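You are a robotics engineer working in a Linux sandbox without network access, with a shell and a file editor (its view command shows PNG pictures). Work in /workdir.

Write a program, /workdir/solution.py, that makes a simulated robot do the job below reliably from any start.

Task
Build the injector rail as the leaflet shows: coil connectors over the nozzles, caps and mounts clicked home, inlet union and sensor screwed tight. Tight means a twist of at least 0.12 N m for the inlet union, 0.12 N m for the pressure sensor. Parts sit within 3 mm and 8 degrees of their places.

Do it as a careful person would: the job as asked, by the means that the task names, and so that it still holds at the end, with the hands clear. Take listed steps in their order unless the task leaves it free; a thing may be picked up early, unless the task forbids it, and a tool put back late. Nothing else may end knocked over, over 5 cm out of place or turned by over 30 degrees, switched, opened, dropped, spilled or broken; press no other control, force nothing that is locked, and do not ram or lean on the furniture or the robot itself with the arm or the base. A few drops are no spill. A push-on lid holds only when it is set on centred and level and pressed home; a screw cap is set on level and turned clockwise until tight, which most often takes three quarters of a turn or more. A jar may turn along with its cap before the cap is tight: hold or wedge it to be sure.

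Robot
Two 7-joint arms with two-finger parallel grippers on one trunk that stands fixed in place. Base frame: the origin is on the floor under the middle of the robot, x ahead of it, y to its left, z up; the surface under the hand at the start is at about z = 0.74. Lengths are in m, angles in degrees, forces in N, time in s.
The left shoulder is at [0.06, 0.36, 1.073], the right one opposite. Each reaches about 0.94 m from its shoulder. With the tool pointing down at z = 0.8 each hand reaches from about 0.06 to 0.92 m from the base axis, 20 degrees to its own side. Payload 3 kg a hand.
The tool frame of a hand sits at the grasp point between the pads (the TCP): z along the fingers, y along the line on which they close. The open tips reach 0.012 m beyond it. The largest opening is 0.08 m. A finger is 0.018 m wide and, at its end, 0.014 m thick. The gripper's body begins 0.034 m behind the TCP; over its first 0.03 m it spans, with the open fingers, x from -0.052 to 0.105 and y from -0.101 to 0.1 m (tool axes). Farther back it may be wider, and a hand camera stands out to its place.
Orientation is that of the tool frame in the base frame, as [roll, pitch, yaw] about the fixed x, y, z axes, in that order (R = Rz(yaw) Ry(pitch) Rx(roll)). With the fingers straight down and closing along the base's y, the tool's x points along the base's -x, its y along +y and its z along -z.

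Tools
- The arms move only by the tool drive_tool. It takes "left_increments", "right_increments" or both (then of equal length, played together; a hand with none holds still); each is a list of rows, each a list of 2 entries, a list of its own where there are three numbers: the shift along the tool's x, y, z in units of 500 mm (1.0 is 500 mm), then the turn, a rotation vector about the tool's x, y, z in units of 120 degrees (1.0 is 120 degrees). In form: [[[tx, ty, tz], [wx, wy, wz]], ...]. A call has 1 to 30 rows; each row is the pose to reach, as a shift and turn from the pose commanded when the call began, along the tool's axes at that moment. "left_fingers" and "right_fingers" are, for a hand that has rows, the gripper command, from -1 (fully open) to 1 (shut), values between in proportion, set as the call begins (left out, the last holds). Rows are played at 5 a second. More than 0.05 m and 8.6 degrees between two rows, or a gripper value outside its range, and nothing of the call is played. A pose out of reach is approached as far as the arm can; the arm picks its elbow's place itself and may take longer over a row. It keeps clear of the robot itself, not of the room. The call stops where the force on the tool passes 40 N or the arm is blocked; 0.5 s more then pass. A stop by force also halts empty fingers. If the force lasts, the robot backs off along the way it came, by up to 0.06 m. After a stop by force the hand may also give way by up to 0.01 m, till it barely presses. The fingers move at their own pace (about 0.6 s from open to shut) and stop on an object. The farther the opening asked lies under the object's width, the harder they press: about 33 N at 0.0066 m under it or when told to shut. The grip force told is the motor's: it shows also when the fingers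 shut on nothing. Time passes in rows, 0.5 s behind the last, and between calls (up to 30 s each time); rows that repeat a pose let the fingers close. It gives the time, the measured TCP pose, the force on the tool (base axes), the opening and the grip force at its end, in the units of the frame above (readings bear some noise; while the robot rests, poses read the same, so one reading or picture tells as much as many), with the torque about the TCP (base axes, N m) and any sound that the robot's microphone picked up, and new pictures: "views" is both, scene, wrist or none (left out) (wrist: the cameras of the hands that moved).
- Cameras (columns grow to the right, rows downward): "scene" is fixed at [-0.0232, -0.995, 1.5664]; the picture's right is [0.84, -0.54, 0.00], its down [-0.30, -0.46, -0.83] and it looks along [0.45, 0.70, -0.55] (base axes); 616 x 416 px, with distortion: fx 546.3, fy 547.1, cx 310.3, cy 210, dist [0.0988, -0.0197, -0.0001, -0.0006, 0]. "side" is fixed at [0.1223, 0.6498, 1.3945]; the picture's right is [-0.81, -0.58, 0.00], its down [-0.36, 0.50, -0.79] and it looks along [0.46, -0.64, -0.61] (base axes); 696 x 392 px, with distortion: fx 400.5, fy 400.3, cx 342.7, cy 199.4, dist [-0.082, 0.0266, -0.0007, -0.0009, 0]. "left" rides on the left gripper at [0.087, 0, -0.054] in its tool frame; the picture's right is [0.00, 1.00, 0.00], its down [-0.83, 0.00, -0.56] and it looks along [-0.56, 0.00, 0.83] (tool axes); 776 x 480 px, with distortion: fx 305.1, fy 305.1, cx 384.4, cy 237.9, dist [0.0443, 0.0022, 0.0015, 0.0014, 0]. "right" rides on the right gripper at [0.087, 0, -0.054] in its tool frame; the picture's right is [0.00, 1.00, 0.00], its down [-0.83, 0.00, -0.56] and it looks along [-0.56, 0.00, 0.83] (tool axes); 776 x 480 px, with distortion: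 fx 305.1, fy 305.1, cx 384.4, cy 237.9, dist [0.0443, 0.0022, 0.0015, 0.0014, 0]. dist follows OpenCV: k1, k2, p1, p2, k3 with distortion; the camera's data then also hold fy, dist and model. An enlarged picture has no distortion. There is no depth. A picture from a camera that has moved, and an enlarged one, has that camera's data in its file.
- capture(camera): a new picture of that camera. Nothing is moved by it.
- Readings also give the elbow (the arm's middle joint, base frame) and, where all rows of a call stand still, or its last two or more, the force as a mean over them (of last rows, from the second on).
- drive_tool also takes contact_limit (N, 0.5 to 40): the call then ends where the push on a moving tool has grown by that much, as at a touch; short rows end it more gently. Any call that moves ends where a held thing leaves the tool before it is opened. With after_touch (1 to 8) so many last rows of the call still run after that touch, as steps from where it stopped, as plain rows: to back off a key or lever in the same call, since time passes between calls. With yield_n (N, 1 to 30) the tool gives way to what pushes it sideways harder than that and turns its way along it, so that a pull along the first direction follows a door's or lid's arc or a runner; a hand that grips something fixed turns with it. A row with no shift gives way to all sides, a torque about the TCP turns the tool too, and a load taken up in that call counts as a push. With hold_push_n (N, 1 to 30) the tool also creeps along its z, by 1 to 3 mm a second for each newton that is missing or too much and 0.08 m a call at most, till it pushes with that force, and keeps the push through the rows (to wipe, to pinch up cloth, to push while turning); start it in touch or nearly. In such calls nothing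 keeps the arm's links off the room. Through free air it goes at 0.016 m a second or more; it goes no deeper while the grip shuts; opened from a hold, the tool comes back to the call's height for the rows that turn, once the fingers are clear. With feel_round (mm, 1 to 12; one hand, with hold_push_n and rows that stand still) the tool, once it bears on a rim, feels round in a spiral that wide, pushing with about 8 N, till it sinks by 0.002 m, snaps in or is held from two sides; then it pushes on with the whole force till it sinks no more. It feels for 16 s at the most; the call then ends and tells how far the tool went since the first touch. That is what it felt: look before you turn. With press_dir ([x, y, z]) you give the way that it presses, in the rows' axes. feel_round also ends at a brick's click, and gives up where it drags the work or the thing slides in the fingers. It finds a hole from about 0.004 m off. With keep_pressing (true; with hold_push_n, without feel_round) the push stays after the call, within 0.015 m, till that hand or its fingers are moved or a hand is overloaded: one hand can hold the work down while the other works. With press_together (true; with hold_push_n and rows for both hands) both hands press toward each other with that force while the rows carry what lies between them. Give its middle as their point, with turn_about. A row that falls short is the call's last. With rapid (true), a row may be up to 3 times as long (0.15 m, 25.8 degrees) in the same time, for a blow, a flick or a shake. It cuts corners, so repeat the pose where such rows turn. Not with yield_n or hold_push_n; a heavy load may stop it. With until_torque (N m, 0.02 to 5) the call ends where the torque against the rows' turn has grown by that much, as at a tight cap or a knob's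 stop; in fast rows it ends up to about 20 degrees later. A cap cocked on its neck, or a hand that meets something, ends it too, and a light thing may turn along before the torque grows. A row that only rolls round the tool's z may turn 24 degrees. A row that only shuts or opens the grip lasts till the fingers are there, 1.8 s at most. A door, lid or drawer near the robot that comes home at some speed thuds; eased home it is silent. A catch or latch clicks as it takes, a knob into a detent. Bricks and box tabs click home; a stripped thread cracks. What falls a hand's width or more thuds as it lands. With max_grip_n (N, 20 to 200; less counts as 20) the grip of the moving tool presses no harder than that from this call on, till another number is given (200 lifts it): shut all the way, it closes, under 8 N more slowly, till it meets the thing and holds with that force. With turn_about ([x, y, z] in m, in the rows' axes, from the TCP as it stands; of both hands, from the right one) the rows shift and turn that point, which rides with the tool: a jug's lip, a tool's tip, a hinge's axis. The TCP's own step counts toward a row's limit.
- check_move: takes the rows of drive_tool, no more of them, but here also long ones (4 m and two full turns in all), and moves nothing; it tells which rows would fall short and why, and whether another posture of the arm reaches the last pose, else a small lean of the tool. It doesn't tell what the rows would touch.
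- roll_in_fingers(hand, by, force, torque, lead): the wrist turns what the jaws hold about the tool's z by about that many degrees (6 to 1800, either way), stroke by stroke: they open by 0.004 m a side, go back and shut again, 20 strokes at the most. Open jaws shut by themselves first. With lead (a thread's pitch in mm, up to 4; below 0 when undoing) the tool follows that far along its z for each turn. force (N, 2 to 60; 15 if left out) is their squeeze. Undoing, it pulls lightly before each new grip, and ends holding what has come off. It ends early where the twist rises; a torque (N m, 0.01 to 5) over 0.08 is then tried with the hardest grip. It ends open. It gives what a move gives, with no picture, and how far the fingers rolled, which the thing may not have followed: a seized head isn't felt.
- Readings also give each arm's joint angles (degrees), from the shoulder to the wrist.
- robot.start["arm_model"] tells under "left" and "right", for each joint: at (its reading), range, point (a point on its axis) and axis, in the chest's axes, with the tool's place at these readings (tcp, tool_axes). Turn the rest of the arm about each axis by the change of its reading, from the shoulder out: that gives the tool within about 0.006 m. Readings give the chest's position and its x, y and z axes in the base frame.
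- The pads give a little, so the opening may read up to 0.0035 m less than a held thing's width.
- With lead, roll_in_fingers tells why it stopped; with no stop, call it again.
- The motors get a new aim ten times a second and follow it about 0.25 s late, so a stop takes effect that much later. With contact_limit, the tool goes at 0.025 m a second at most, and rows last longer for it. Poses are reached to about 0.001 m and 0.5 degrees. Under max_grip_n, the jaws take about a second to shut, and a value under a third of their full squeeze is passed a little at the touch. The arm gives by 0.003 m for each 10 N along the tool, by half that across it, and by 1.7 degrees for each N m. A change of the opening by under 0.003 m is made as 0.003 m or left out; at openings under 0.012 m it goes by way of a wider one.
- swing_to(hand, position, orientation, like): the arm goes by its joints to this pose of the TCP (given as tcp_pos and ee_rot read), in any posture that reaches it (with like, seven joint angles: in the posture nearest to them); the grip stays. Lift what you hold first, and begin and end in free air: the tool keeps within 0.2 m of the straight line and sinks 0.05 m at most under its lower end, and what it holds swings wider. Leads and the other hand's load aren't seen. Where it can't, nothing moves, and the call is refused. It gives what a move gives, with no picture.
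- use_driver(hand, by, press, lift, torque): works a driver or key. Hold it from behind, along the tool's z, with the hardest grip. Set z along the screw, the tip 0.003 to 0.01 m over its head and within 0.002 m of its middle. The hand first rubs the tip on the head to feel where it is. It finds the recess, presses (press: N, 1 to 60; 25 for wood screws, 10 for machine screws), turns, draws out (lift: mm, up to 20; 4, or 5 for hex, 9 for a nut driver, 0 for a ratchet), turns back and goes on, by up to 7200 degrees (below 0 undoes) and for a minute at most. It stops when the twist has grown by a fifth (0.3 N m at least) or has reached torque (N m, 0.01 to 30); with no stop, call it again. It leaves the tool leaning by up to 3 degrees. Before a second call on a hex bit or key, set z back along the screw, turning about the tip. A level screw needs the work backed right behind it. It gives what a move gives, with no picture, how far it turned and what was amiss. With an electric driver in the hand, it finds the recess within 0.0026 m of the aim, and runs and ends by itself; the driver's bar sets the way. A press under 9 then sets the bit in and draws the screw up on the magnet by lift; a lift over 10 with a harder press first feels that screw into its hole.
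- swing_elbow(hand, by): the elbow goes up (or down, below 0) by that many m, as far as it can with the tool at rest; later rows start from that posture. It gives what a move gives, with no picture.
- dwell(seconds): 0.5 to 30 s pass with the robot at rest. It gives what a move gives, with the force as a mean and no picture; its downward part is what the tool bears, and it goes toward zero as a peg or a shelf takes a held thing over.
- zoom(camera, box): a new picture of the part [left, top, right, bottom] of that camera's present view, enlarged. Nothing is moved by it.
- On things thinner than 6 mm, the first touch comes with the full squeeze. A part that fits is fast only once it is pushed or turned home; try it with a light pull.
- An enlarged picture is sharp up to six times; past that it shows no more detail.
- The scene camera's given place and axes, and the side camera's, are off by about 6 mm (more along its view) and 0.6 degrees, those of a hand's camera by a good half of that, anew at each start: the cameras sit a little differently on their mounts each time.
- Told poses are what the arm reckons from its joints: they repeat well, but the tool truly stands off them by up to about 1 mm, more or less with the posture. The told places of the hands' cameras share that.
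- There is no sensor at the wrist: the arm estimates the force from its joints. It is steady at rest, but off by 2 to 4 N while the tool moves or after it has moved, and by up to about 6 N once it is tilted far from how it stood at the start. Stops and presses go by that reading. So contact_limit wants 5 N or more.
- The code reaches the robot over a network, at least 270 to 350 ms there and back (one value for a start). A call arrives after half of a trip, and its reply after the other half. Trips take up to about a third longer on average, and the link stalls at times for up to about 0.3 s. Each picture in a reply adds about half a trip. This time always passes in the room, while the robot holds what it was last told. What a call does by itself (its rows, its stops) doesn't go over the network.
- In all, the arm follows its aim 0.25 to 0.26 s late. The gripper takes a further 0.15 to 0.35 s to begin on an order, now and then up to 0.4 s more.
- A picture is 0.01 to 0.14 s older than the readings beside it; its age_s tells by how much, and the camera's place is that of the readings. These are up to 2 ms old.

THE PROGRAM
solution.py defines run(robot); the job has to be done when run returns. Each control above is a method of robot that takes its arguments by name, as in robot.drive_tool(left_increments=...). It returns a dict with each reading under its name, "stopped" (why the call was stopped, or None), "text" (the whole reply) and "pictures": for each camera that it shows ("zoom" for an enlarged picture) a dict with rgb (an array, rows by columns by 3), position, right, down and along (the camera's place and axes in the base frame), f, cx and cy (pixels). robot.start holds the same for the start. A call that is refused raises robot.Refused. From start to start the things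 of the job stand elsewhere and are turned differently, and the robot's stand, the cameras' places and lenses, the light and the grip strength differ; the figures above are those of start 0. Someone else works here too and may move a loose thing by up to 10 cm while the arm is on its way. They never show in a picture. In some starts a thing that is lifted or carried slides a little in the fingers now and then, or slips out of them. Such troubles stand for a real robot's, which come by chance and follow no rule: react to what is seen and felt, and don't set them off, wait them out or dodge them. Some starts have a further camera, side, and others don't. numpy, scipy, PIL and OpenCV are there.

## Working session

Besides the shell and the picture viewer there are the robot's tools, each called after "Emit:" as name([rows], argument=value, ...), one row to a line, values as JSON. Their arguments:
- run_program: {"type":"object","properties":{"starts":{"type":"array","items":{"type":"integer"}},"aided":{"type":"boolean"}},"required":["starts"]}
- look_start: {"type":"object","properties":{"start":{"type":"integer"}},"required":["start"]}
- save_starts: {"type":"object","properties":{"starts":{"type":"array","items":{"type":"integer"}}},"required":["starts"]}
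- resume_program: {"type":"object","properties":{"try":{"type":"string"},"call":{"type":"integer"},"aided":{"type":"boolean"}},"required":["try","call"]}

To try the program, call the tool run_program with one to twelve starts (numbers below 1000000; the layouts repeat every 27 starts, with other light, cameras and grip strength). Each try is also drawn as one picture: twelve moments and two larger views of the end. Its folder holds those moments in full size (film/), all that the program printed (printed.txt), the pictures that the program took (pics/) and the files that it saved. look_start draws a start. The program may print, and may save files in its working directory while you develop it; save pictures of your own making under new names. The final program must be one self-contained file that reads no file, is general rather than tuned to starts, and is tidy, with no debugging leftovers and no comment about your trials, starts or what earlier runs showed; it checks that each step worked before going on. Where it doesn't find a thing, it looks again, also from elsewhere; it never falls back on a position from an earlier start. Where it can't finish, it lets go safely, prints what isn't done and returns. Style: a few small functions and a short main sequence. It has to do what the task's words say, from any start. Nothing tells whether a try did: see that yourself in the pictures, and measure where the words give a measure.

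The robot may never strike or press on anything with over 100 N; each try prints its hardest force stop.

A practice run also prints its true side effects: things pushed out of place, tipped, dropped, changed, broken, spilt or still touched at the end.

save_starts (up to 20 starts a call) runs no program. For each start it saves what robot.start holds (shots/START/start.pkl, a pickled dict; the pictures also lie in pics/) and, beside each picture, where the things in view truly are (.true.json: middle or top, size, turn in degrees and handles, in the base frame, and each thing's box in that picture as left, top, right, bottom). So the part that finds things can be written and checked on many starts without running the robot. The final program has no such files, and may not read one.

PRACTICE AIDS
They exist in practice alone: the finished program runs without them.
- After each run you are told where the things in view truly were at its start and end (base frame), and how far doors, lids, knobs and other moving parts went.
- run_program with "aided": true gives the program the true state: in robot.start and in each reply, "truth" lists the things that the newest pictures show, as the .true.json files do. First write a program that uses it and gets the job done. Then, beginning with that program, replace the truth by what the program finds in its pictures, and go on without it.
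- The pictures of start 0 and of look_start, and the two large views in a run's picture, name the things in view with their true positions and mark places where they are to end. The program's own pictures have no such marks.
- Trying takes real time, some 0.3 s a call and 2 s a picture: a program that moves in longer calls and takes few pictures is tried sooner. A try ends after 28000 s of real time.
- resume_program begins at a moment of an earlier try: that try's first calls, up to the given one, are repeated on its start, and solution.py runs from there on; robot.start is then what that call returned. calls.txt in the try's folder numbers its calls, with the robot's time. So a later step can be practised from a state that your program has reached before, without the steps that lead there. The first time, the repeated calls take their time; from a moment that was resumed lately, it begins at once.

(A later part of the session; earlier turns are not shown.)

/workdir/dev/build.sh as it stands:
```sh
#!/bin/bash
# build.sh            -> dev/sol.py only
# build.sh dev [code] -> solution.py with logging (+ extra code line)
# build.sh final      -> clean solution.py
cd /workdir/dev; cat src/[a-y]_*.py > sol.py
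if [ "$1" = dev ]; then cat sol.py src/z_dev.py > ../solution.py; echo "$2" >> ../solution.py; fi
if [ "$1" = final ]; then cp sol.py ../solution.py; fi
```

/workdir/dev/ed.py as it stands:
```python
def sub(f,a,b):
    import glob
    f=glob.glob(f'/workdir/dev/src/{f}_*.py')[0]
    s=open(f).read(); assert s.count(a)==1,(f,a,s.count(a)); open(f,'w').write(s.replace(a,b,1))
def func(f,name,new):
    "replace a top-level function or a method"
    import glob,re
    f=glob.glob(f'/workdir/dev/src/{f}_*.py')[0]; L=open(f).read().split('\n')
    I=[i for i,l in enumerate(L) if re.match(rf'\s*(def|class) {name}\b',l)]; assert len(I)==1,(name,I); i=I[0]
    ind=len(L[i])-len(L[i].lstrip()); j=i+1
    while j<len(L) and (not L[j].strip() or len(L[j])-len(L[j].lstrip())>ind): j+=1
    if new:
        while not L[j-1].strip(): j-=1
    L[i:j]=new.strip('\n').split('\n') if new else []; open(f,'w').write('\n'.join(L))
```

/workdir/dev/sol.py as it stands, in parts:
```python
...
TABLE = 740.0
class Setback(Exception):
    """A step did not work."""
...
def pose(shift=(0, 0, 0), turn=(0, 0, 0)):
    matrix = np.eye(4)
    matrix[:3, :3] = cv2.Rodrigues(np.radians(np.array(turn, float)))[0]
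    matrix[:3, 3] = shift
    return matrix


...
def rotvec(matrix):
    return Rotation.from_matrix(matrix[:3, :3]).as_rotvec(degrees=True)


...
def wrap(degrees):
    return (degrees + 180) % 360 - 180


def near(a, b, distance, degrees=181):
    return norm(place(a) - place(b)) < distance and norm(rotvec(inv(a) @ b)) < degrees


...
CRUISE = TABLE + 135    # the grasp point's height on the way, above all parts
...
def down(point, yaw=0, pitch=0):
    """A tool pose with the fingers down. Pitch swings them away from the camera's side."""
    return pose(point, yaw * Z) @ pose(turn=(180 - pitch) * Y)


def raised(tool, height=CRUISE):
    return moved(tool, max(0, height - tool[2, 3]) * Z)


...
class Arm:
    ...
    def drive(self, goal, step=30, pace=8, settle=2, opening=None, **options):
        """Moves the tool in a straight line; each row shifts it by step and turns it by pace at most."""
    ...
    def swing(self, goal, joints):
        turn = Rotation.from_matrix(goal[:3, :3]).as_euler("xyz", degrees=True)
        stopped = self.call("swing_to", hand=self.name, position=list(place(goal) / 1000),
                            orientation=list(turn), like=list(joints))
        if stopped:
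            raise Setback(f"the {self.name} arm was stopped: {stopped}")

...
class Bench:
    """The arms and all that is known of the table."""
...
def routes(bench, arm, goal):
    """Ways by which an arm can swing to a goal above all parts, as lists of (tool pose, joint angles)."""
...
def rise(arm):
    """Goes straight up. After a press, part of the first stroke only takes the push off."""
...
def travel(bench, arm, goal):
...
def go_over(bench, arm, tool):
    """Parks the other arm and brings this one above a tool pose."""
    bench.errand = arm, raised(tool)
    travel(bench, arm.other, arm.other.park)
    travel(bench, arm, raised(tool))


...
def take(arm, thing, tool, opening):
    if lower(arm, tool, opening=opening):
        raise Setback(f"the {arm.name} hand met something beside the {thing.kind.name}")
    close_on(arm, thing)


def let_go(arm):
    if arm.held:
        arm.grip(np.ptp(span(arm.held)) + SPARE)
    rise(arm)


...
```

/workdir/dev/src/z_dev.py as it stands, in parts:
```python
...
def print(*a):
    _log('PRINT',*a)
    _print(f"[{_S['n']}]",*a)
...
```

```bash
cd /workdir/dev; python - <<'E'
from ed import *
func('g','rise','''def rise(arm, height=CRUISE):
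    """Goes straight up. After a press, part of the first stroke only takes the push off."""
    for _ in range(3):
        if arm.tool[2, 3] > height - 5:
            return
        arm.drive(raised(arm.tool, height), step=20, settle=1)
    raise Setback(f"the {arm.name} hand cannot rise")''')
func('g','travel','''def travel(bench, arm, goal):
    for height in CRUISE, CRUISE + 50:
        rise(arm, height)
        if near(arm.tool, goal, 6, 6):
            return
        for route in routes(bench, arm, goal):
            with suppress(Refusal):
                for tool, joints in route:
                    if not near(arm.tool, tool, 6, 6):
                        arm.swing(tool, joints)
                return
    raise Setback(f"the {arm.name} arm has no safe way to go")''')
E
cat > /tmp/x.py <<'E'
def _tr(a):
    r=a.robot.capture(camera=a.name); d={t['name']:t['yaw'] for t in r['truth']}
    return np.array([d.get(a.held.kind.name,np.nan),d.get('rail body',np.nan)])
_Q=[]
def _twist3(a):
    if not _Q: _Q.extend([.15,.22,.22,.3,.3,.3,.4])
    t0=a.tool; y0=_tr(a); out=f'op{a.opening:.0f}:'
    while _Q and rotvec(inv(t0)@a.tool)[2]<100:
        a.drive(a.tool,settle=4,hold_push_n=16); s=a.drive(a.tool@pose(turn=20*Z),pace=1,hold_push_n=16,until_torque=_Q[0])
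        y=wrap(y0-_tr(a)); k='torque' in (s or '')
        out+=f" {'T'+str(_Q.pop(0)) if k else '-'} {rotvec(inv(t0)@a.tool)[2]:.0f}/{y[0]-y[1]:.0f}/{y[1]:.0f} z{a.tool[2,3]-TABLE:.0f} |"
    print(out); return not _Q
def tighten(bench, arm, seat):
    seated = bench.seated(seat)
    tool = min((seated.at @ down(23 * Z, yaw) for yaw in (0, 180)), key=arm.chain.strain) @ pose(turn=-54 * Z)
    go_over(bench, arm, tool); take(arm, seated, tool, 36)
    try: return _twist3(arm)
    finally: let_go(arm)
_B=Bench.__init__
def _init(s,r): _B(s,r); s.seats=s.seats[2:4]
Bench.__init__=_init
E
./build.sh dev "$(cat /tmp/x.py)"
```

```text
(no output)
```

Emit:
run_program(starts=[325,329,333,319,316,330], aided=true)

```text
start 325: the program ran to its end; ended at 630 s after 209 calls; force stops 0; side effects: none; picture: runs/035_start325/film.png
truly, at the start (base frame, m): rail body middle [0.548, -0.141, 0.771], turned -153.0 degrees; plunger middle [0.644, -0.26, 0.757], turned -15.0 degrees; injector coil middle [0.706, 0.22, 0.754], turned -138.0 degrees; plunger middle [0.434, -0.289, 0.757], turned 71.0 degrees; injector coil middle [0.772, -0.044, 0.754], turned -35.0 degrees; plunger middle [0.778, -0.287, 0.757], turned -43.0 degrees; injector coil middle [0.626, 0.264, 0.754], turned 146.0 degrees; plunger middle [0.56, -0.423, 0.757], turned -125.0 degrees; injector coil middle [0.705, 0.1, 0.754], turned -127.0 degrees; rubber mount middle [0.815, -0.172, 0.75], turned -133.0 degrees; rubber mount middle [0.471, -0.319, 0.75], turned -80.0 degrees; inlet union middle [0.821, -0.418, 0.749], turned 67.0 degrees; pressure sensor middle [0.713, -0.083, 0.751], turned -73.0 degrees; coil cap middle [0.762, 0.027, 0.748], turned -96.0 degrees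; coil cap middle [0.559, 0.009, 0.748], turned 175.0 degrees; coil cap middle [0.499, 0.04, 0.748], turned 28.0 degrees
truly, at the end (base frame, m): rail body middle [0.537, -0.107, 0.771], turned -174.0 degrees; plunger middle [0.644, -0.26, 0.757], turned -15.0 degrees; injector coil middle [0.706, 0.22, 0.754], turned -138.0 degrees; plunger middle [0.434, -0.289, 0.757], turned 71.0 degrees; injector coil middle [0.772, -0.044, 0.754], turned -35.0 degrees; plunger middle [0.778, -0.287, 0.757], turned -43.0 degrees; injector coil middle [0.626, 0.264, 0.754], turned 146.0 degrees; plunger middle [0.56, -0.423, 0.757], turned -125.0 degrees; injector coil middle [0.705, 0.1, 0.754], turned -127.0 degrees; rubber mount middle [0.815, -0.172, 0.75], turned -133.0 degrees; rubber mount middle [0.471, -0.319, 0.75], turned -80.0 degrees; inlet union middle [0.631, -0.086, 0.781], turned -114.0 degrees; pressure sensor middle [0.44, -0.105, 0.781], turned -87.0 degrees; coil cap middle [0.762, 0.027, 0.748], turned -96.0 degrees; coil cap middle [0.559, 0.009, 0.748], turned 175.0 degrees; coil cap middle [0.499, 0.04, 0.748], turned 28.0 degrees
[119] op19: T0.15 5/5/0 z44 | - 25/24/0 z44 | - 45/44/0 z44 | - 65/64/0 z44 | - 85/84/0 z43 | T0.22 96/96/0 z43 | T0.22 108/108/0 z43 |
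[150] op20: T0.3 6/5/2 z45 | - 25/5/16 z44 | - 46/5/19 z45 | - 66/5/19 z45 | T0.3 74/5/19 z45 | T0.3 75/5/20 z44 | T0.4 77/5/22 z44 |
[154] Setback: the rail is not where it was.
[199] Setback: the right arm has no safe way to go.
[200] Setback: the right arm has no safe way to go.
[201] Setback: the right arm has no safe way to go.
[202] Setback: the right arm has no safe way to go.
[203] Setback: the right arm has no safe way to go.
[204] Setback: the right arm has no safe way to go.
[205] Setback: the seat of the pressure sensor is out of reach.
[206] Setback: the seat of the pressure sensor is out of reach.
[207] Setback: the seat of the pressure sensor is out of reach.
[208] Setback: the seat of the pressure sensor is out of reach.
[209] Setback: the seat of the pressure sensor is out of reach.
[209] Stopped: the pressure sensor could not be fitted. Not done: pressure sensor
[209] END real 859 cpu 155

start 329: the program ran to its end; ended at 652 s after 251 calls; force stops 0; side effects: none; picture: runs/035_start329/film.png
truly, at the start (base frame, m): rail body middle [0.645, 0.068, 0.771], turned 177.0 degrees; plunger middle [0.584, 0.164, 0.757], turned 159.0 degrees; injector coil middle [0.569, -0.094, 0.754], turned 65.0 degrees; plunger middle [0.359, -0.248, 0.757], turned -7.0 degrees; injector coil middle [0.604, 0.352, 0.754], turned 7.0 degrees; plunger middle [0.54, -0.032, 0.757], turned 18.0 degrees; injector coil middle [0.529, 0.395, 0.754], turned -161.0 degrees; plunger middle [0.458, -0.151, 0.757], turned 117.0 degrees; injector coil middle [0.606, 0.223, 0.754], turned -70.0 degrees; rubber mount middle [0.434, -0.042, 0.75], turned -99.0 degrees; rubber mount middle [0.727, -0.083, 0.75], turned -180.0 degrees; inlet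 union middle [0.673, -0.276, 0.749], turned -176.0 degrees; pressure sensor middle [0.679, -0.434, 0.751], turned -39.0 degrees; coil cap middle [0.716, 0.361, 0.748], turned -35.0 degrees; coil cap middle [0.544, -0.155, 0.748], turned -10.0 degrees; coil cap middle [0.642, 0.272, 0.748], turned 65.0 degrees
truly, at the end (base frame, m): rail body middle [0.647, 0.066, 0.771], turned 162.0 degrees; plunger middle [0.584, 0.164, 0.757], turned 159.0 degrees; injector coil middle [0.569, -0.094, 0.754], turned 65.0 degrees; plunger middle [0.359, -0.248, 0.757], turned -7.0 degrees; injector coil middle [0.604, 0.352, 0.754], turned 7.0 degrees; plunger middle [0.54, -0.032, 0.757], turned 18.0 degrees; injector coil middle [0.529, 0.395, 0.754], turned -161.0 degrees; plunger middle [0.458, -0.151, 0.757], turned 117.0 degrees; injector coil middle [0.606, 0.223, 0.754], turned -70.0 degrees; rubber mount middle [0.434, -0.042, 0.75], turned -99.0 degrees; rubber mount middle [0.727, -0.083, 0.75], turned -180.0 degrees; inlet union middle [0.742, 0.048, 0.781], turned -92.0 degrees; pressure sensor middle [0.559, 0.106, 0.781], turned -3.0 degrees; coil cap middle [0.716, 0.361, 0.748], turned -35.0 degrees; coil cap middle [0.544, -0.155, 0.748], turned -10.0 degrees; coil cap middle [0.642, 0.272, 0.748], turned 65.0 degrees
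[130] op19: - 20/19/0 z44 | T0.15 23/23/0 z44 | - 43/42/0 z43 | T0.22 48/47/0 z43 | - 68/68/0 z42 | T0.22 82/82/0 z42 | - 102/100/1 z41 |
[156] op21: T0.3 12/13/0 z44 | T0.3 28/27/1 z43 | - 47/27/2 z40 | T0.3 58/26/2 z39 | T0.4 60/27/2 z38 |
[216] op22: T0.15 2/2/0 z44 | - 22/22/0 z44 | - 42/41/0 z44 | - 62/59/0 z44 | - 82/78/0 z43 | - 102/97/0 z43 |
[245] op22: T0.22 1/2/0 z45 | T0.22 5/5/0 z45 | T0.3 14/13/0 z45 | T0.3 14/13/0 z45 | T0.3 15/12/0 z45 | T0.4 16/13/0 z44 |
[250] The rail is built.
[251] END real 814 cpu 76

start 333: the program ran to its end; ended at 872 s after 327 calls; force stops 0; side effects: none; picture: runs/035_start333/film.png
truly, at the start (base frame, m): rail body middle [0.768, -0.015, 0.771], turned 25.0 degrees; plunger middle [0.449, -0.251, 0.757], turned 128.0 degrees; injector coil middle [0.829, 0.174, 0.754], turned -89.0 degrees; plunger middle [0.666, -0.446, 0.757], turned 68.0 degrees; injector coil middle [0.668, 0.265, 0.754], turned -4.0 degrees; plunger middle [0.615, -0.076, 0.757], turned -127.0 degrees; injector coil middle [0.792, 0.116, 0.754], turned 50.0 degrees; plunger middle [0.673, -0.147, 0.757], turned -32.0 degrees; injector coil middle [0.477, 0.42, 0.754], turned 79.0 degrees; rubber mount middle [0.793, -0.232, 0.75], turned -121.0 degrees; rubber mount middle [0.615, -0.157, 0.75], turned -137.0 degrees; inlet union middle [0.793, -0.33, 0.749], turned -179.0 degrees; pressure sensor middle [0.418, -0.152, 0.751], turned -42.0 degrees; coil cap middle [0.601, 0.115, 0.748], turned 149.0 degrees; coil cap middle [0.548, -0.05, 0.748], turned -20.0 degrees; coil cap middle [0.81, 0.44, 0.748], turned -174.0 degrees
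truly, at the end (base frame, m): rail body middle [0.739, -0.029, 0.771], turned 61.0 degrees; plunger middle [0.449, -0.251, 0.757], turned 128.0 degrees; injector coil middle [0.829, 0.174, 0.754], turned -89.0 degrees; plunger middle [0.666, -0.446, 0.757], turned 68.0 degrees; injector coil middle [0.668, 0.265, 0.754], turned -4.0 degrees; plunger middle [0.47, 0.0, 0.757], turned -97.0 degrees; injector coil middle [0.792, 0.116, 0.754], turned 50.0 degrees; plunger middle [0.531, 0.06, 0.757], turned -16.0 degrees; injector coil middle [0.477, 0.42, 0.754], turned 79.0 degrees; rubber mount middle [0.793, -0.232, 0.75], turned -121.0 degrees; rubber mount middle [0.615, -0.157, 0.75], turned -137.0 degrees; inlet union middle [0.703, -0.119, 0.781], turned -74.0 degrees; pressure sensor middle [0.795, 0.05, 0.781], turned 16.0 degrees; coil cap middle [0.601, 0.115, 0.748], turned 149.0 degrees; coil cap middle [0.548, -0.05, 0.748], turned -20.0 degrees; coil cap middle [0.81, 0.44, 0.748], turned -174.0 degrees
[177] op21: - 20/2/-1 z43 | T0.15 27/10/-1 z43 | - 48/30/-1 z42 | - 68/50/-1 z42 | - 87/70/-1 z42 | - 107/90/-1 z42 |
[206] op20: T0.22 11/22/0 z42 | T0.22 11/22/1 z42 | T0.3 12/22/1 z42 | T0.3 16/22/5 z42 | T0.3 17/22/6 z41 | T0.4 19/22/8 z41 |
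[210] Setback: the rail has moved.
[294] op22: - 20/19/1 z44 | - 40/40/1 z44 | T0.15 46/45/1 z44 | - 66/65/2 z44 | T0.22 71/70/2 z44 | - 91/90/2 z44 | - 111/110/2 z44 |
[320] op22: T0.22 2/1/1 z44 | T0.3 3/1/2 z44 | T0.3 3/1/2 z44 | T0.3 4/1/3 z44 | T0.4 5/1/4 z44 |
[325] The rail is built.
[326] END real 1145 cpu 184

start 319: the program ran to its end; ended at 808 s after 289 calls; force stops 0; side effects: none; picture: runs/035_start319/film.png
truly, at the start (base frame, m): rail body middle [0.638, -0.104, 0.771], turned 95.0 degrees; plunger middle [0.487, -0.003, 0.757], turned 64.0 degrees; injector coil middle [0.627, 0.149, 0.754], turned -21.0 degrees; plunger middle [0.579, -0.495, 0.757], turned 107.0 degrees; injector coil middle [0.659, 0.338, 0.754], turned 107.0 degrees; plunger middle [0.468, -0.255, 0.757], turned -43.0 degrees; injector coil middle [0.519, 0.127, 0.754], turned -94.0 degrees; plunger middle [0.422, -0.163, 0.757], turned 57.0 degrees; injector coil middle [0.601, 0.283, 0.754], turned -65.0 degrees; rubber mount middle [0.436, -0.307, 0.75], turned -57.0 degrees; rubber mount middle [0.394, -0.403, 0.75], turned 139.0 degrees; inlet union middle [0.51, -0.166, 0.749], turned -164.0 degrees; pressure sensor middle [0.747, -0.042, 0.751], turned -105.0 degrees; coil cap middle [0.538, 0.028, 0.748], turned -99.0 degrees; coil cap middle [0.717, 0.145, 0.748], turned -107.0 degrees; coil cap middle [0.706, 0.093, 0.748], turned 8.0 degrees
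truly, at the end (base frame, m): rail body middle [0.67, -0.095, 0.771], turned 84.0 degrees; plunger middle [0.487, -0.003, 0.757], turned 64.0 degrees; injector coil middle [0.627, 0.149, 0.754], turned -21.0 degrees; plunger middle [0.579, -0.495, 0.757], turned 107.0 degrees; injector coil middle [0.659, 0.338, 0.754], turned 107.0 degrees; plunger middle [0.468, -0.255, 0.757], turned -43.0 degrees; injector coil middle [0.519, 0.127, 0.754], turned -94.0 degrees; plunger middle [0.422, -0.163, 0.757], turned 57.0 degrees; injector coil middle [0.601, 0.283, 0.754], turned -65.0 degrees; rubber mount middle [0.436, -0.307, 0.75], turned -57.0 degrees; rubber mount middle [0.394, -0.403, 0.75], turned 139.0 degrees; inlet union middle [0.671, -0.192, 0.781], turned 84.0 degrees; pressure sensor middle [0.692, -0.001, 0.781], turned 132.0 degrees; coil cap middle [0.538, 0.028, 0.748], turned -99.0 degrees; coil cap middle [0.717, 0.145, 0.748], turned -107.0 degrees; coil cap middle [0.706, 0.093, 0.748], turned 8.0 degrees
[69] Setback: the inlet union slipped out of the right hand.
[78] Setback: the right hand did not get hold of the inlet union.
[151] op19: - 20/18/0 z43 | T0.15 24/23/0 z43 | - 44/43/0 z42 | - 64/63/0 z42 | - 84/83/0 z41 | T0.22 88/87/0 z41 | T0.22 99/98/-1 z41 | T0.3 114/111/0 z41 |
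[176] op20: T0.3 2/0/1 z42 | - 21/1/4 z39 | - 42/1/4 z34 | T0.3 55/1/4 z32 | T0.4 64/1/10 z32 |
[180] Setback: the rail has moved.
[250] op22: - 20/19/0 z44 | - 40/39/0 z44 | - 60/58/0 z44 | - 80/78/0 z43 | T0.15 87/84/0 z43 | - 106/102/0 z43 |
[281] op22: T0.22 6/7/0 z44 | T0.22 17/16/1 z43 | T0.3 18/17/1 z43 | T0.3 19/18/1 z43 | T0.3 19/19/1 z43 | T0.4 28/20/1 z42 |
[288] The rail is built.
[289] END real 1055 cpu 154

start 316: the program ran to its end; ended at 688 s after 285 calls; force stops 0; side effects: none; picture: runs/035_start316/film.png
truly, at the start (base frame, m): rail body middle [0.48, 0.081, 0.771], turned 62.0 degrees; plunger middle [0.749, -0.093, 0.757], turned -128.0 degrees; injector coil middle [0.647, 0.264, 0.754], turned -144.0 degrees; plunger middle [0.631, 0.046, 0.757], turned 123.0 degrees; injector coil middle [0.665, 0.117, 0.754], turned 147.0 degrees; plunger middle [0.671, -0.049, 0.757], turned 20.0 degrees; injector coil middle [0.563, 0.284, 0.754], turned 8.0 degrees; plunger middle [0.601, 0.047, 0.757], turned 152.0 degrees; injector coil middle [0.571, 0.353, 0.754], turned 68.0 degrees; rubber mount middle [0.694, -0.299, 0.75], turned 82.0 degrees; rubber mount middle [0.428, -0.118, 0.75], turned 65.0 degrees; inlet union middle [0.437, -0.339, 0.749], turned 67.0 degrees; pressure sensor middle [0.424, -0.23, 0.751], turned 76.0 degrees; coil cap middle [0.764, -0.036, 0.748], turned -68.0 degrees; coil cap middle [0.643, 0.472, 0.748], turned 134.0 degrees; coil cap middle [0.705, 0.183, 0.748], turned 84.0 degrees
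truly, at the end (base frame, m): rail body middle [0.487, 0.082, 0.771], turned 54.0 degrees; plunger middle [0.749, -0.093, 0.757], turned -128.0 degrees; injector coil middle [0.647, 0.264, 0.754], turned -144.0 degrees; plunger middle [0.631, 0.046, 0.757], turned 123.0 degrees; injector coil middle [0.665, 0.117, 0.754], turned 147.0 degrees; plunger middle [0.671, -0.049, 0.757], turned 20.0 degrees; injector coil middle [0.563, 0.284, 0.754], turned 8.0 degrees; plunger middle [0.601, 0.047, 0.757], turned 152.0 degrees; injector coil middle [0.571, 0.353, 0.754], turned 68.0 degrees; rubber mount middle [0.694, -0.299, 0.75], turned 82.0 degrees; rubber mount middle [0.428, -0.118, 0.75], turned 65.0 degrees; inlet union middle [0.44, -0.002, 0.781], turned -57.0 degrees; pressure sensor middle [0.553, 0.153, 0.781], turned 8.0 degrees; coil cap middle [0.764, -0.036, 0.748], turned -68.0 degrees; coil cap middle [0.643, 0.472, 0.748], turned 134.0 degrees; coil cap middle [0.705, 0.183, 0.748], turned 84.0 degrees
[193] op22: - 20/20/0 z42 | T0.15 21/21/0 z42 | - 41/41/0 z40 | - 61/61/0 z39 | - 81/78/0 z37 | T0.22 88/78/0 z36 | T0.22 88/77/0 z36 | T0.3 92/77/0 z35 | T0.3 99/77/2 z34 | T0.3 99/77/2 z34 | T0.4 100/77/3 z34 |
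[259] op22: - 20/19/1 z44 | - 40/38/1 z44 | T0.15 41/39/1 z44 | - 61/60/1 z44 | T0.22 71/70/1 z44 | - 91/89/1 z43 | T0.22 93/90/1 z43 | T0.3 111/100/1 z42 |
[278] op22: T0.3 2/0/0 z44 | T0.3 21/-1/1 z42 | T0.4 32/0/2 z42 |
[283] The rail is built.
[284] END real 931 cpu 131

start 330: the program ran to its end; ended at 698 s after 266 calls; force stops 0; side effects: none; picture: runs/035_start330/film.png
truly, at the start (base frame, m): rail body middle [0.661, 0.09, 0.771], turned -90.0 degrees; plunger middle [0.832, 0.021, 0.757], turned 22.0 degrees; injector coil middle [0.513, 0.042, 0.754], turned -167.0 degrees; plunger middle [0.583, -0.072, 0.757], turned -40.0 degrees; injector coil middle [0.599, 0.27, 0.754], turned 120.0 degrees; plunger middle [0.774, -0.083, 0.757], turned -144.0 degrees; injector coil middle [0.577, 0.338, 0.754], turned 19.0 degrees; plunger middle [0.741, -0.005, 0.757], turned -125.0 degrees; injector coil middle [0.807, 0.435, 0.754], turned -44.0 degrees; rubber mount middle [0.56, -0.021, 0.75], turned -22.0 degrees; rubber mount middle [0.5, -0.354, 0.75], turned 110.0 degrees; inlet union middle [0.773, 0.127, 0.749], turned 93.0 degrees; pressure sensor middle [0.542, -0.101, 0.751], turned 84.0 degrees; coil cap middle [0.562, 0.187, 0.748], turned 113.0 degrees; coil cap middle [0.562, 0.114, 0.748], turned 55.0 degrees; coil cap middle [0.822, 0.094, 0.748], turned 167.0 degrees
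truly, at the end (base frame, m): rail body middle [0.667, 0.086, 0.771], turned -94.0 degrees; plunger middle [0.832, 0.021, 0.757], turned 22.0 degrees; injector coil middle [0.513, 0.042, 0.754], turned -167.0 degrees; plunger middle [0.583, -0.072, 0.757], turned -40.0 degrees; injector coil middle [0.599, 0.27, 0.754], turned 120.0 degrees; plunger middle [0.774, -0.083, 0.757], turned -144.0 degrees; injector coil middle [0.577, 0.338, 0.754], turned 19.0 degrees; plunger middle [0.741, -0.005, 0.757], turned -125.0 degrees; injector coil middle [0.807, 0.435, 0.754], turned -44.0 degrees; rubber mount middle [0.56, -0.021, 0.75], turned -22.0 degrees; rubber mount middle [0.5, -0.354, 0.75], turned 110.0 degrees; inlet union middle [0.661, 0.183, 0.781], turned -49.0 degrees; pressure sensor middle [0.649, -0.009, 0.781], turned 50.0 degrees; coil cap middle [0.562, 0.187, 0.748], turned 113.0 degrees; coil cap middle [0.562, 0.114, 0.748], turned 55.0 degrees; coil cap middle [0.822, 0.094, 0.748], turned 167.0 degrees
[84] Setback: the left hand did not get hold of the inlet union.
[164] op21: - 20/42/0 z42 | T0.15 25/46/0 z42 | - 44/65/0 z42 | T0.22 49/70/0 z41 | - 68/89/0 z41 | T0.22 73/91/2 z41 | T0.3 74/91/2 z41 | T0.3 74/91/3 z41 | T0.3 74/91/3 z41 | T0.4 75/91/4 z41 |
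[240] op22: - 20/19/0 z46 | - 40/39/-1 z46 | T0.15 57/55/-1 z45 | - 77/75/-1 z45 | - 97/92/-1 z45 | T0.22 98/91/-1 z45 | T0.22 99/90/-1 z44 | T0.3 101/92/-2 z44 |
[259] op22: T0.3 15/0/0 z44 | T0.3 22/-1/1 z43 | T0.4 24/-1/1 z43 |
[264] The rail is built.
[265] END real 895 cpu 102
```

```bash
cd /workdir/dev; wc -l src/*; cat build.sh; cat src/d_arm.py
```

```text
  178 src/a_geometry.py
  140 src/b_shapes.py
  298 src/c_vision.py
  220 src/d_arm.py
  211 src/e_bench.py
  246 src/f_plan.py
  428 src/g_steps.py
   90 src/z_dev.py
 1811 total
#!/bin/bash
# build.sh            -> dev/sol.py only
# build.sh dev [code] -> solution.py with logging (+ extra code line)
# build.sh final      -> clean solution.py
cd /workdir/dev; cat src/[a-y]_*.py > sol.py
if [ "$1" = dev ]; then cat sol.py src/z_dev.py > ../solution.py; echo "$2" >> ../solution.py; fi
if [ "$1" = final ]; then cp sol.py ../solution.py; fi

# ---------------------------------------------------------------- the arms

TIP = 12.4              # the fingertips beyond the grasp point
CRUISE = TABLE + 135    # the grasp point's height on the way, above all parts
TIGHT = 0.22            # N m; the job asks for 0.12, and the reading is rough


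def down(point, yaw=0, pitch=0):
    """A tool pose with the fingers down. Pitch swings them away from the camera's side."""
    return pose(point, yaw * Z) @ pose(turn=(180 - pitch) * Y)


def raised(tool, height=CRUISE):
    return moved(tool, max(0, height - tool[2, 3]) * Z)


def upright(tool):
    return down(place(tool), bearing(axis(tool, 1)) - 90)


def hand_boxes(opening):
    """The hand in the tool frame as boxes (x, y and z range): fingers, body, camera, wrist."""
    fingers = [((-wide, wide), sorted(side * (opening / 2 + np.array(thick))), long)
               for side in (-1, 1) for wide, thick, long in
               ((9, (0, 15), (-6, TIP)), (10, (0, 20), (-14, -6)), (10.5, (4, 26), (-34, -14)))]
    return np.array(fingers + [((-21, 21), (-102, 102), (-108, -33)), ((-52, 0), (-16, 16), (-85, -45)),
                               ((70, 112), (-25, 25), (-85, -48)), ((0, 80), (-10, 10), (-125, -70)),
                               ((-30, 30), (-90, 90), (-158, -103)), ((-45, 45), (-35, 35), (-200, -100))])


@cache
def hand_corners(opening):
    return np.vstack([box(*ranges) for ranges in hand_boxes(opening)])


@cache
def finger_shape(opening):
    return Shape(*[("black", box(*ranges)) for ranges in hand_boxes(opening)[:7]], step=20)


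class Chain:
    """An arm's joints."""

    def __init__(self, model, chest, side):
        self.side, self.rest, self.axes = side, np.array(model["at"]), unit(np.array(model["axis"]))
        self.points = 1000 * (np.array(model["point"]) + chest)
        self.tool = pose(1000 * (np.array(model["tcp"]) + chest), rotvec(np.array(model["tool_axes"]).T))
        self.low, self.high = (np.array(model["range"]) + (8, -8)).T
        self.low[2:4], self.high[2:4] = (-40, 42), (40, 171)    # elbow up, and never quite straight

    def frames(self, joints):
        """The tool's pose, and a point on each joint and its axis."""
        motion, points, axes = np.eye(4), [], []
        for point, way, turn in zip(self.points, self.axes, joints - self.rest):
            points.append(apply(motion, point))
            axes.append(motion[:3, :3] @ way)
            motion = motion @ pose(point, way * turn) @ pose(-point)
        return motion @ self.tool, np.array(points), np.array(axes)

    def stance(self, tool):
        """Roughly how the arm stands for a tool pose: its heading, stretch and last joint."""
        reach = apply(tool, -207 * Z) - self.points[0]
        stretch = norm(reach - 88 * unit(reach - axis(tool) * (reach @ axis(tool))))
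        roll = self.side * (bearing(axis(tool, 1)) - 90 - bearing(reach))
        return bearing(reach), stretch, wrap(roll + 45) - 45

    def strain(self, tool):
        """How awkward a tool pose is."""
        heading, stretch, roll = self.stance(tool)
        return (((stretch - 480) / 180) ** 4 + ((roll + 45) / 130) ** 4 + (heading / 45) ** 4
                + angle(axis(tool), -Z) / 15)

    def solve(self, tool):
        """Joint angles for a tool pose, or None."""
        heading, stretch, roll = self.stance(tool)
        joints = np.array([-self.side * heading, 15, 0, 120, 0, 45, roll])
        for _ in range(25 if stretch < 725 else 0):
            joints = joints.clip(self.low, self.high)
            now, points, axes = self.frames(joints)
            error = np.append(np.degrees(place(tool) - place(now)) / 300, rotvec(tool @ inv(now)))
            if norm(error) < 0.1:
                return joints
            effect = np.hstack([np.cross(axes, place(now) - points) / 300, axes]).T
            ease = np.where((self.low < joints) & (joints < self.high), (1, 1, 0.2, 1, 1, 1, 1), 0.005)
            step = ease * (effect.T @ np.linalg.solve(effect * ease @ effect.T + 1e-4 * np.eye(6), error))
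            joints = joints + step * min(1, 25 / abs(step).max())
        return None

    def balls(self, joints):
        """Centres and radii of balls that cover the elbow, the wrist and the hand's corners."""
        tool, points, axes = self.frames(joints)
        centres = np.vstack([points[3], points[5], points[5] + 75 * axes[5],
                             apply(tool, [-130 * Z, -230 * Z, *hand_corners(50)])])
        return centres, np.pad([110, 65, 55, 50, 65], (0, len(centres) - 5))


class Arm:
    """One arm with its hand and camera. What it holds is kept in the tool frame."""

    def __init__(self, robot, name, side):
        self.robot, self.name, self.side = robot, name, side
        self.chain = Chain(robot.start["arm_model"][name], robot.start["chest position"], side)
        self.park = down((380, 350 * side, TABLE + 290))
        self.other, self.held, self.clicked, self.gains = None, None, False, 1
        self.failed = []    # poses above the places where something went wrong
        self.read(robot.start)
        self.lens = lens = robot.start["pictures"][name]
        axes = np.column_stack([lens["right"], lens["down"], lens["along"]])
        self.mount = inv(self.tool) @ pose(1000 * np.array(lens["position"]), rotvec(axes))

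    def read(self, reply):
        turn = Rotation.from_euler("xyz", reply[f"{self.name}_ee_rot"], degrees=True)
        self.tool = pose(1000 * np.array(reply[f"{self.name}_tcp_pos"]), turn.as_rotvec(degrees=True))
        self.joints = np.array(reply[f"{self.name}_joint angles"])
        self.opening = 1000 * reply[f"{self.name}_opening"]

    @property
    def load(self):
        """The held part where it is in the room."""
        return Thing(self.held.kind, self.tool @ self.held.at)

    @property
    def parked(self):
        return norm(place(self.tool) - place(self.park)) < 10

    def call(self, control, **arguments):
        """Works a control of the robot and tells why it stopped, if it did."""
        try:
            reply = getattr(self.robot, control)(**arguments)
        except self.robot.Refused as refusal:
            raise Refusal(f"{control} was refused: {refusal}") from refusal
        self.read(reply)
        self.other.read(reply)
        self.clicked |= bool(re.search("heard.*(snap|click)", reply["text"]))
        for arm in self, self.other:
            if arm.held and arm.opening < 3:
                name, arm.held = arm.held.kind.name, None
                raise Setback(f"the {name} slipped out of the {arm.name} hand")
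        return reply["stopped"]

    def drive(self, goal, step=30, pace=8, settle=2, opening=None, **options):
        """Moves the tool in a straight line; each row shifts it by step and turns it by pace at most."""
        change = inv(self.tool) @ goal
        shift, turn = place(change), rotvec(change)
        count = int(min(max(norm(shift) / step, norm(turn) / pace) + 1, 30 - settle))
        shares = np.minimum(np.arange(1, count + settle + 1) / count, 1)
        options[f"{self.name}_increments"] = [[list(k * shift / 500), list(k * turn / 120)] for k in shares]
        if opening is not None:
            options[f"{self.name}_fingers"] = float(np.clip(1 - opening / 40, -1, 1))
        return self.call("drive_tool", **options)

    def reach(self, goal, **options):
        """Drives to a pose that has to be reached."""
        stopped = self.drive(goal, **options)
        if norm(place(goal) - place(self.tool)) > 2.5:
            raise Setback(f"the {self.name} hand fell short: {stopped or 'out of reach'}")

    def feel_round(self):
        """Presses lightly down and feels for the way in."""
        self.drive(self.tool, hold_push_n=9, press_dir=list(-self.tool[2, :3]), feel_round=4)

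    def press(self, home):
        """Presses slowly and firmly down onto a pose. Tells whether the full force was reached there."""
        return bool(self.drive(moved(home, -15 * Z), step=1, contact_limit=29)) and near(self.tool, home, 3)

    def run_down(self):
        """Spins a part nearly down its three turns of thread; at their end the rail would turn along."""
        self.call("roll_in_fingers", hand=self.name, by=990, lead=1.5, torque=0.08)

    def twist(self):
        """Turns a part slowly while pressing it down, so that the rail stays put. Tells whether it is tight."""
        self.drive(self.tool, settle=4, hold_push_n=12)
        stopped = self.drive(self.tool @ pose(turn=27 * Z), pace=1, hold_push_n=12, until_torque=TIGHT)
        return "torque" in (stopped or "")

    def swing(self, goal, joints):
        turn = Rotation.from_matrix(goal[:3, :3]).as_euler("xyz", degrees=True)
        stopped = self.call("swing_to", hand=self.name, position=list(place(goal) / 1000),
                            orientation=list(turn), like=list(joints))
        if stopped:
            raise Setback(f"the {self.name} arm was stopped: {stopped}")

    def grip(self, opening):
        if opening:
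            self.held = None
        self.drive(self.tool, settle=1, opening=opening)

    def zoom(self, frame):
        picture = self.robot.zoom(camera=self.name, box=[round(edge) for edge in frame])["pictures"]["zoom"]
        return View(balanced(picture["rgb"], self.gains), picture["f"], (picture["cx"], picture["cy"]),
                    self.tool @ self.mount)

    def look(self, point=None, radius=0):
        """The camera's whole view, or the part of it round a point, enlarged."""
        half = centre = whole = np.array(self.lens["rgb"].shape[1::-1]) / 2
        if radius:
            *across, depth = apply(inv(self.tool @ self.mount), point)
            ray = np.array(across) / max(depth, 30)
            pixel = self.lens["f"] * ray * (1 + self.lens.get("dist", [0])[0] * ray @ ray)
            half = whole * np.clip(radius * self.lens["f"] / max(depth, 30) / whole[1], 1 / 6, 1)
            centre = np.clip(pixel + (self.lens["cx"], self.lens["cy"]), half, 2 * whole - half)
        view = self.zoom([*(centre - half), *(centre + half)])
        view.screens = [(finger_shape(round(self.opening + 2)), self.tool)]
        return view

    def calibrate(self):
        """Learns the camera's colour cast from the table and its true place from the open fingers."""
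        self.gains = white_balance(self.look().rgb[200:, 100:-100])
        views = [self.zoom(frame) for frame in ([20, 310, 295, 480], [474, 310, 749, 480])]
        score, fingers = Fingers().find([view.seen_from(self.tool) for view in views])
        if score > 0.5:
            self.mount = inv(fingers) @ self.mount
        return score > 0.5

    def sight_held(self):
        """How the held part seems to sit between the fingers."""
        view = self.look(self.load.middle, self.held.kind.shape.radius + 10)
        return fit_held(view.seen_from(self.tool), self.held)[1]
```

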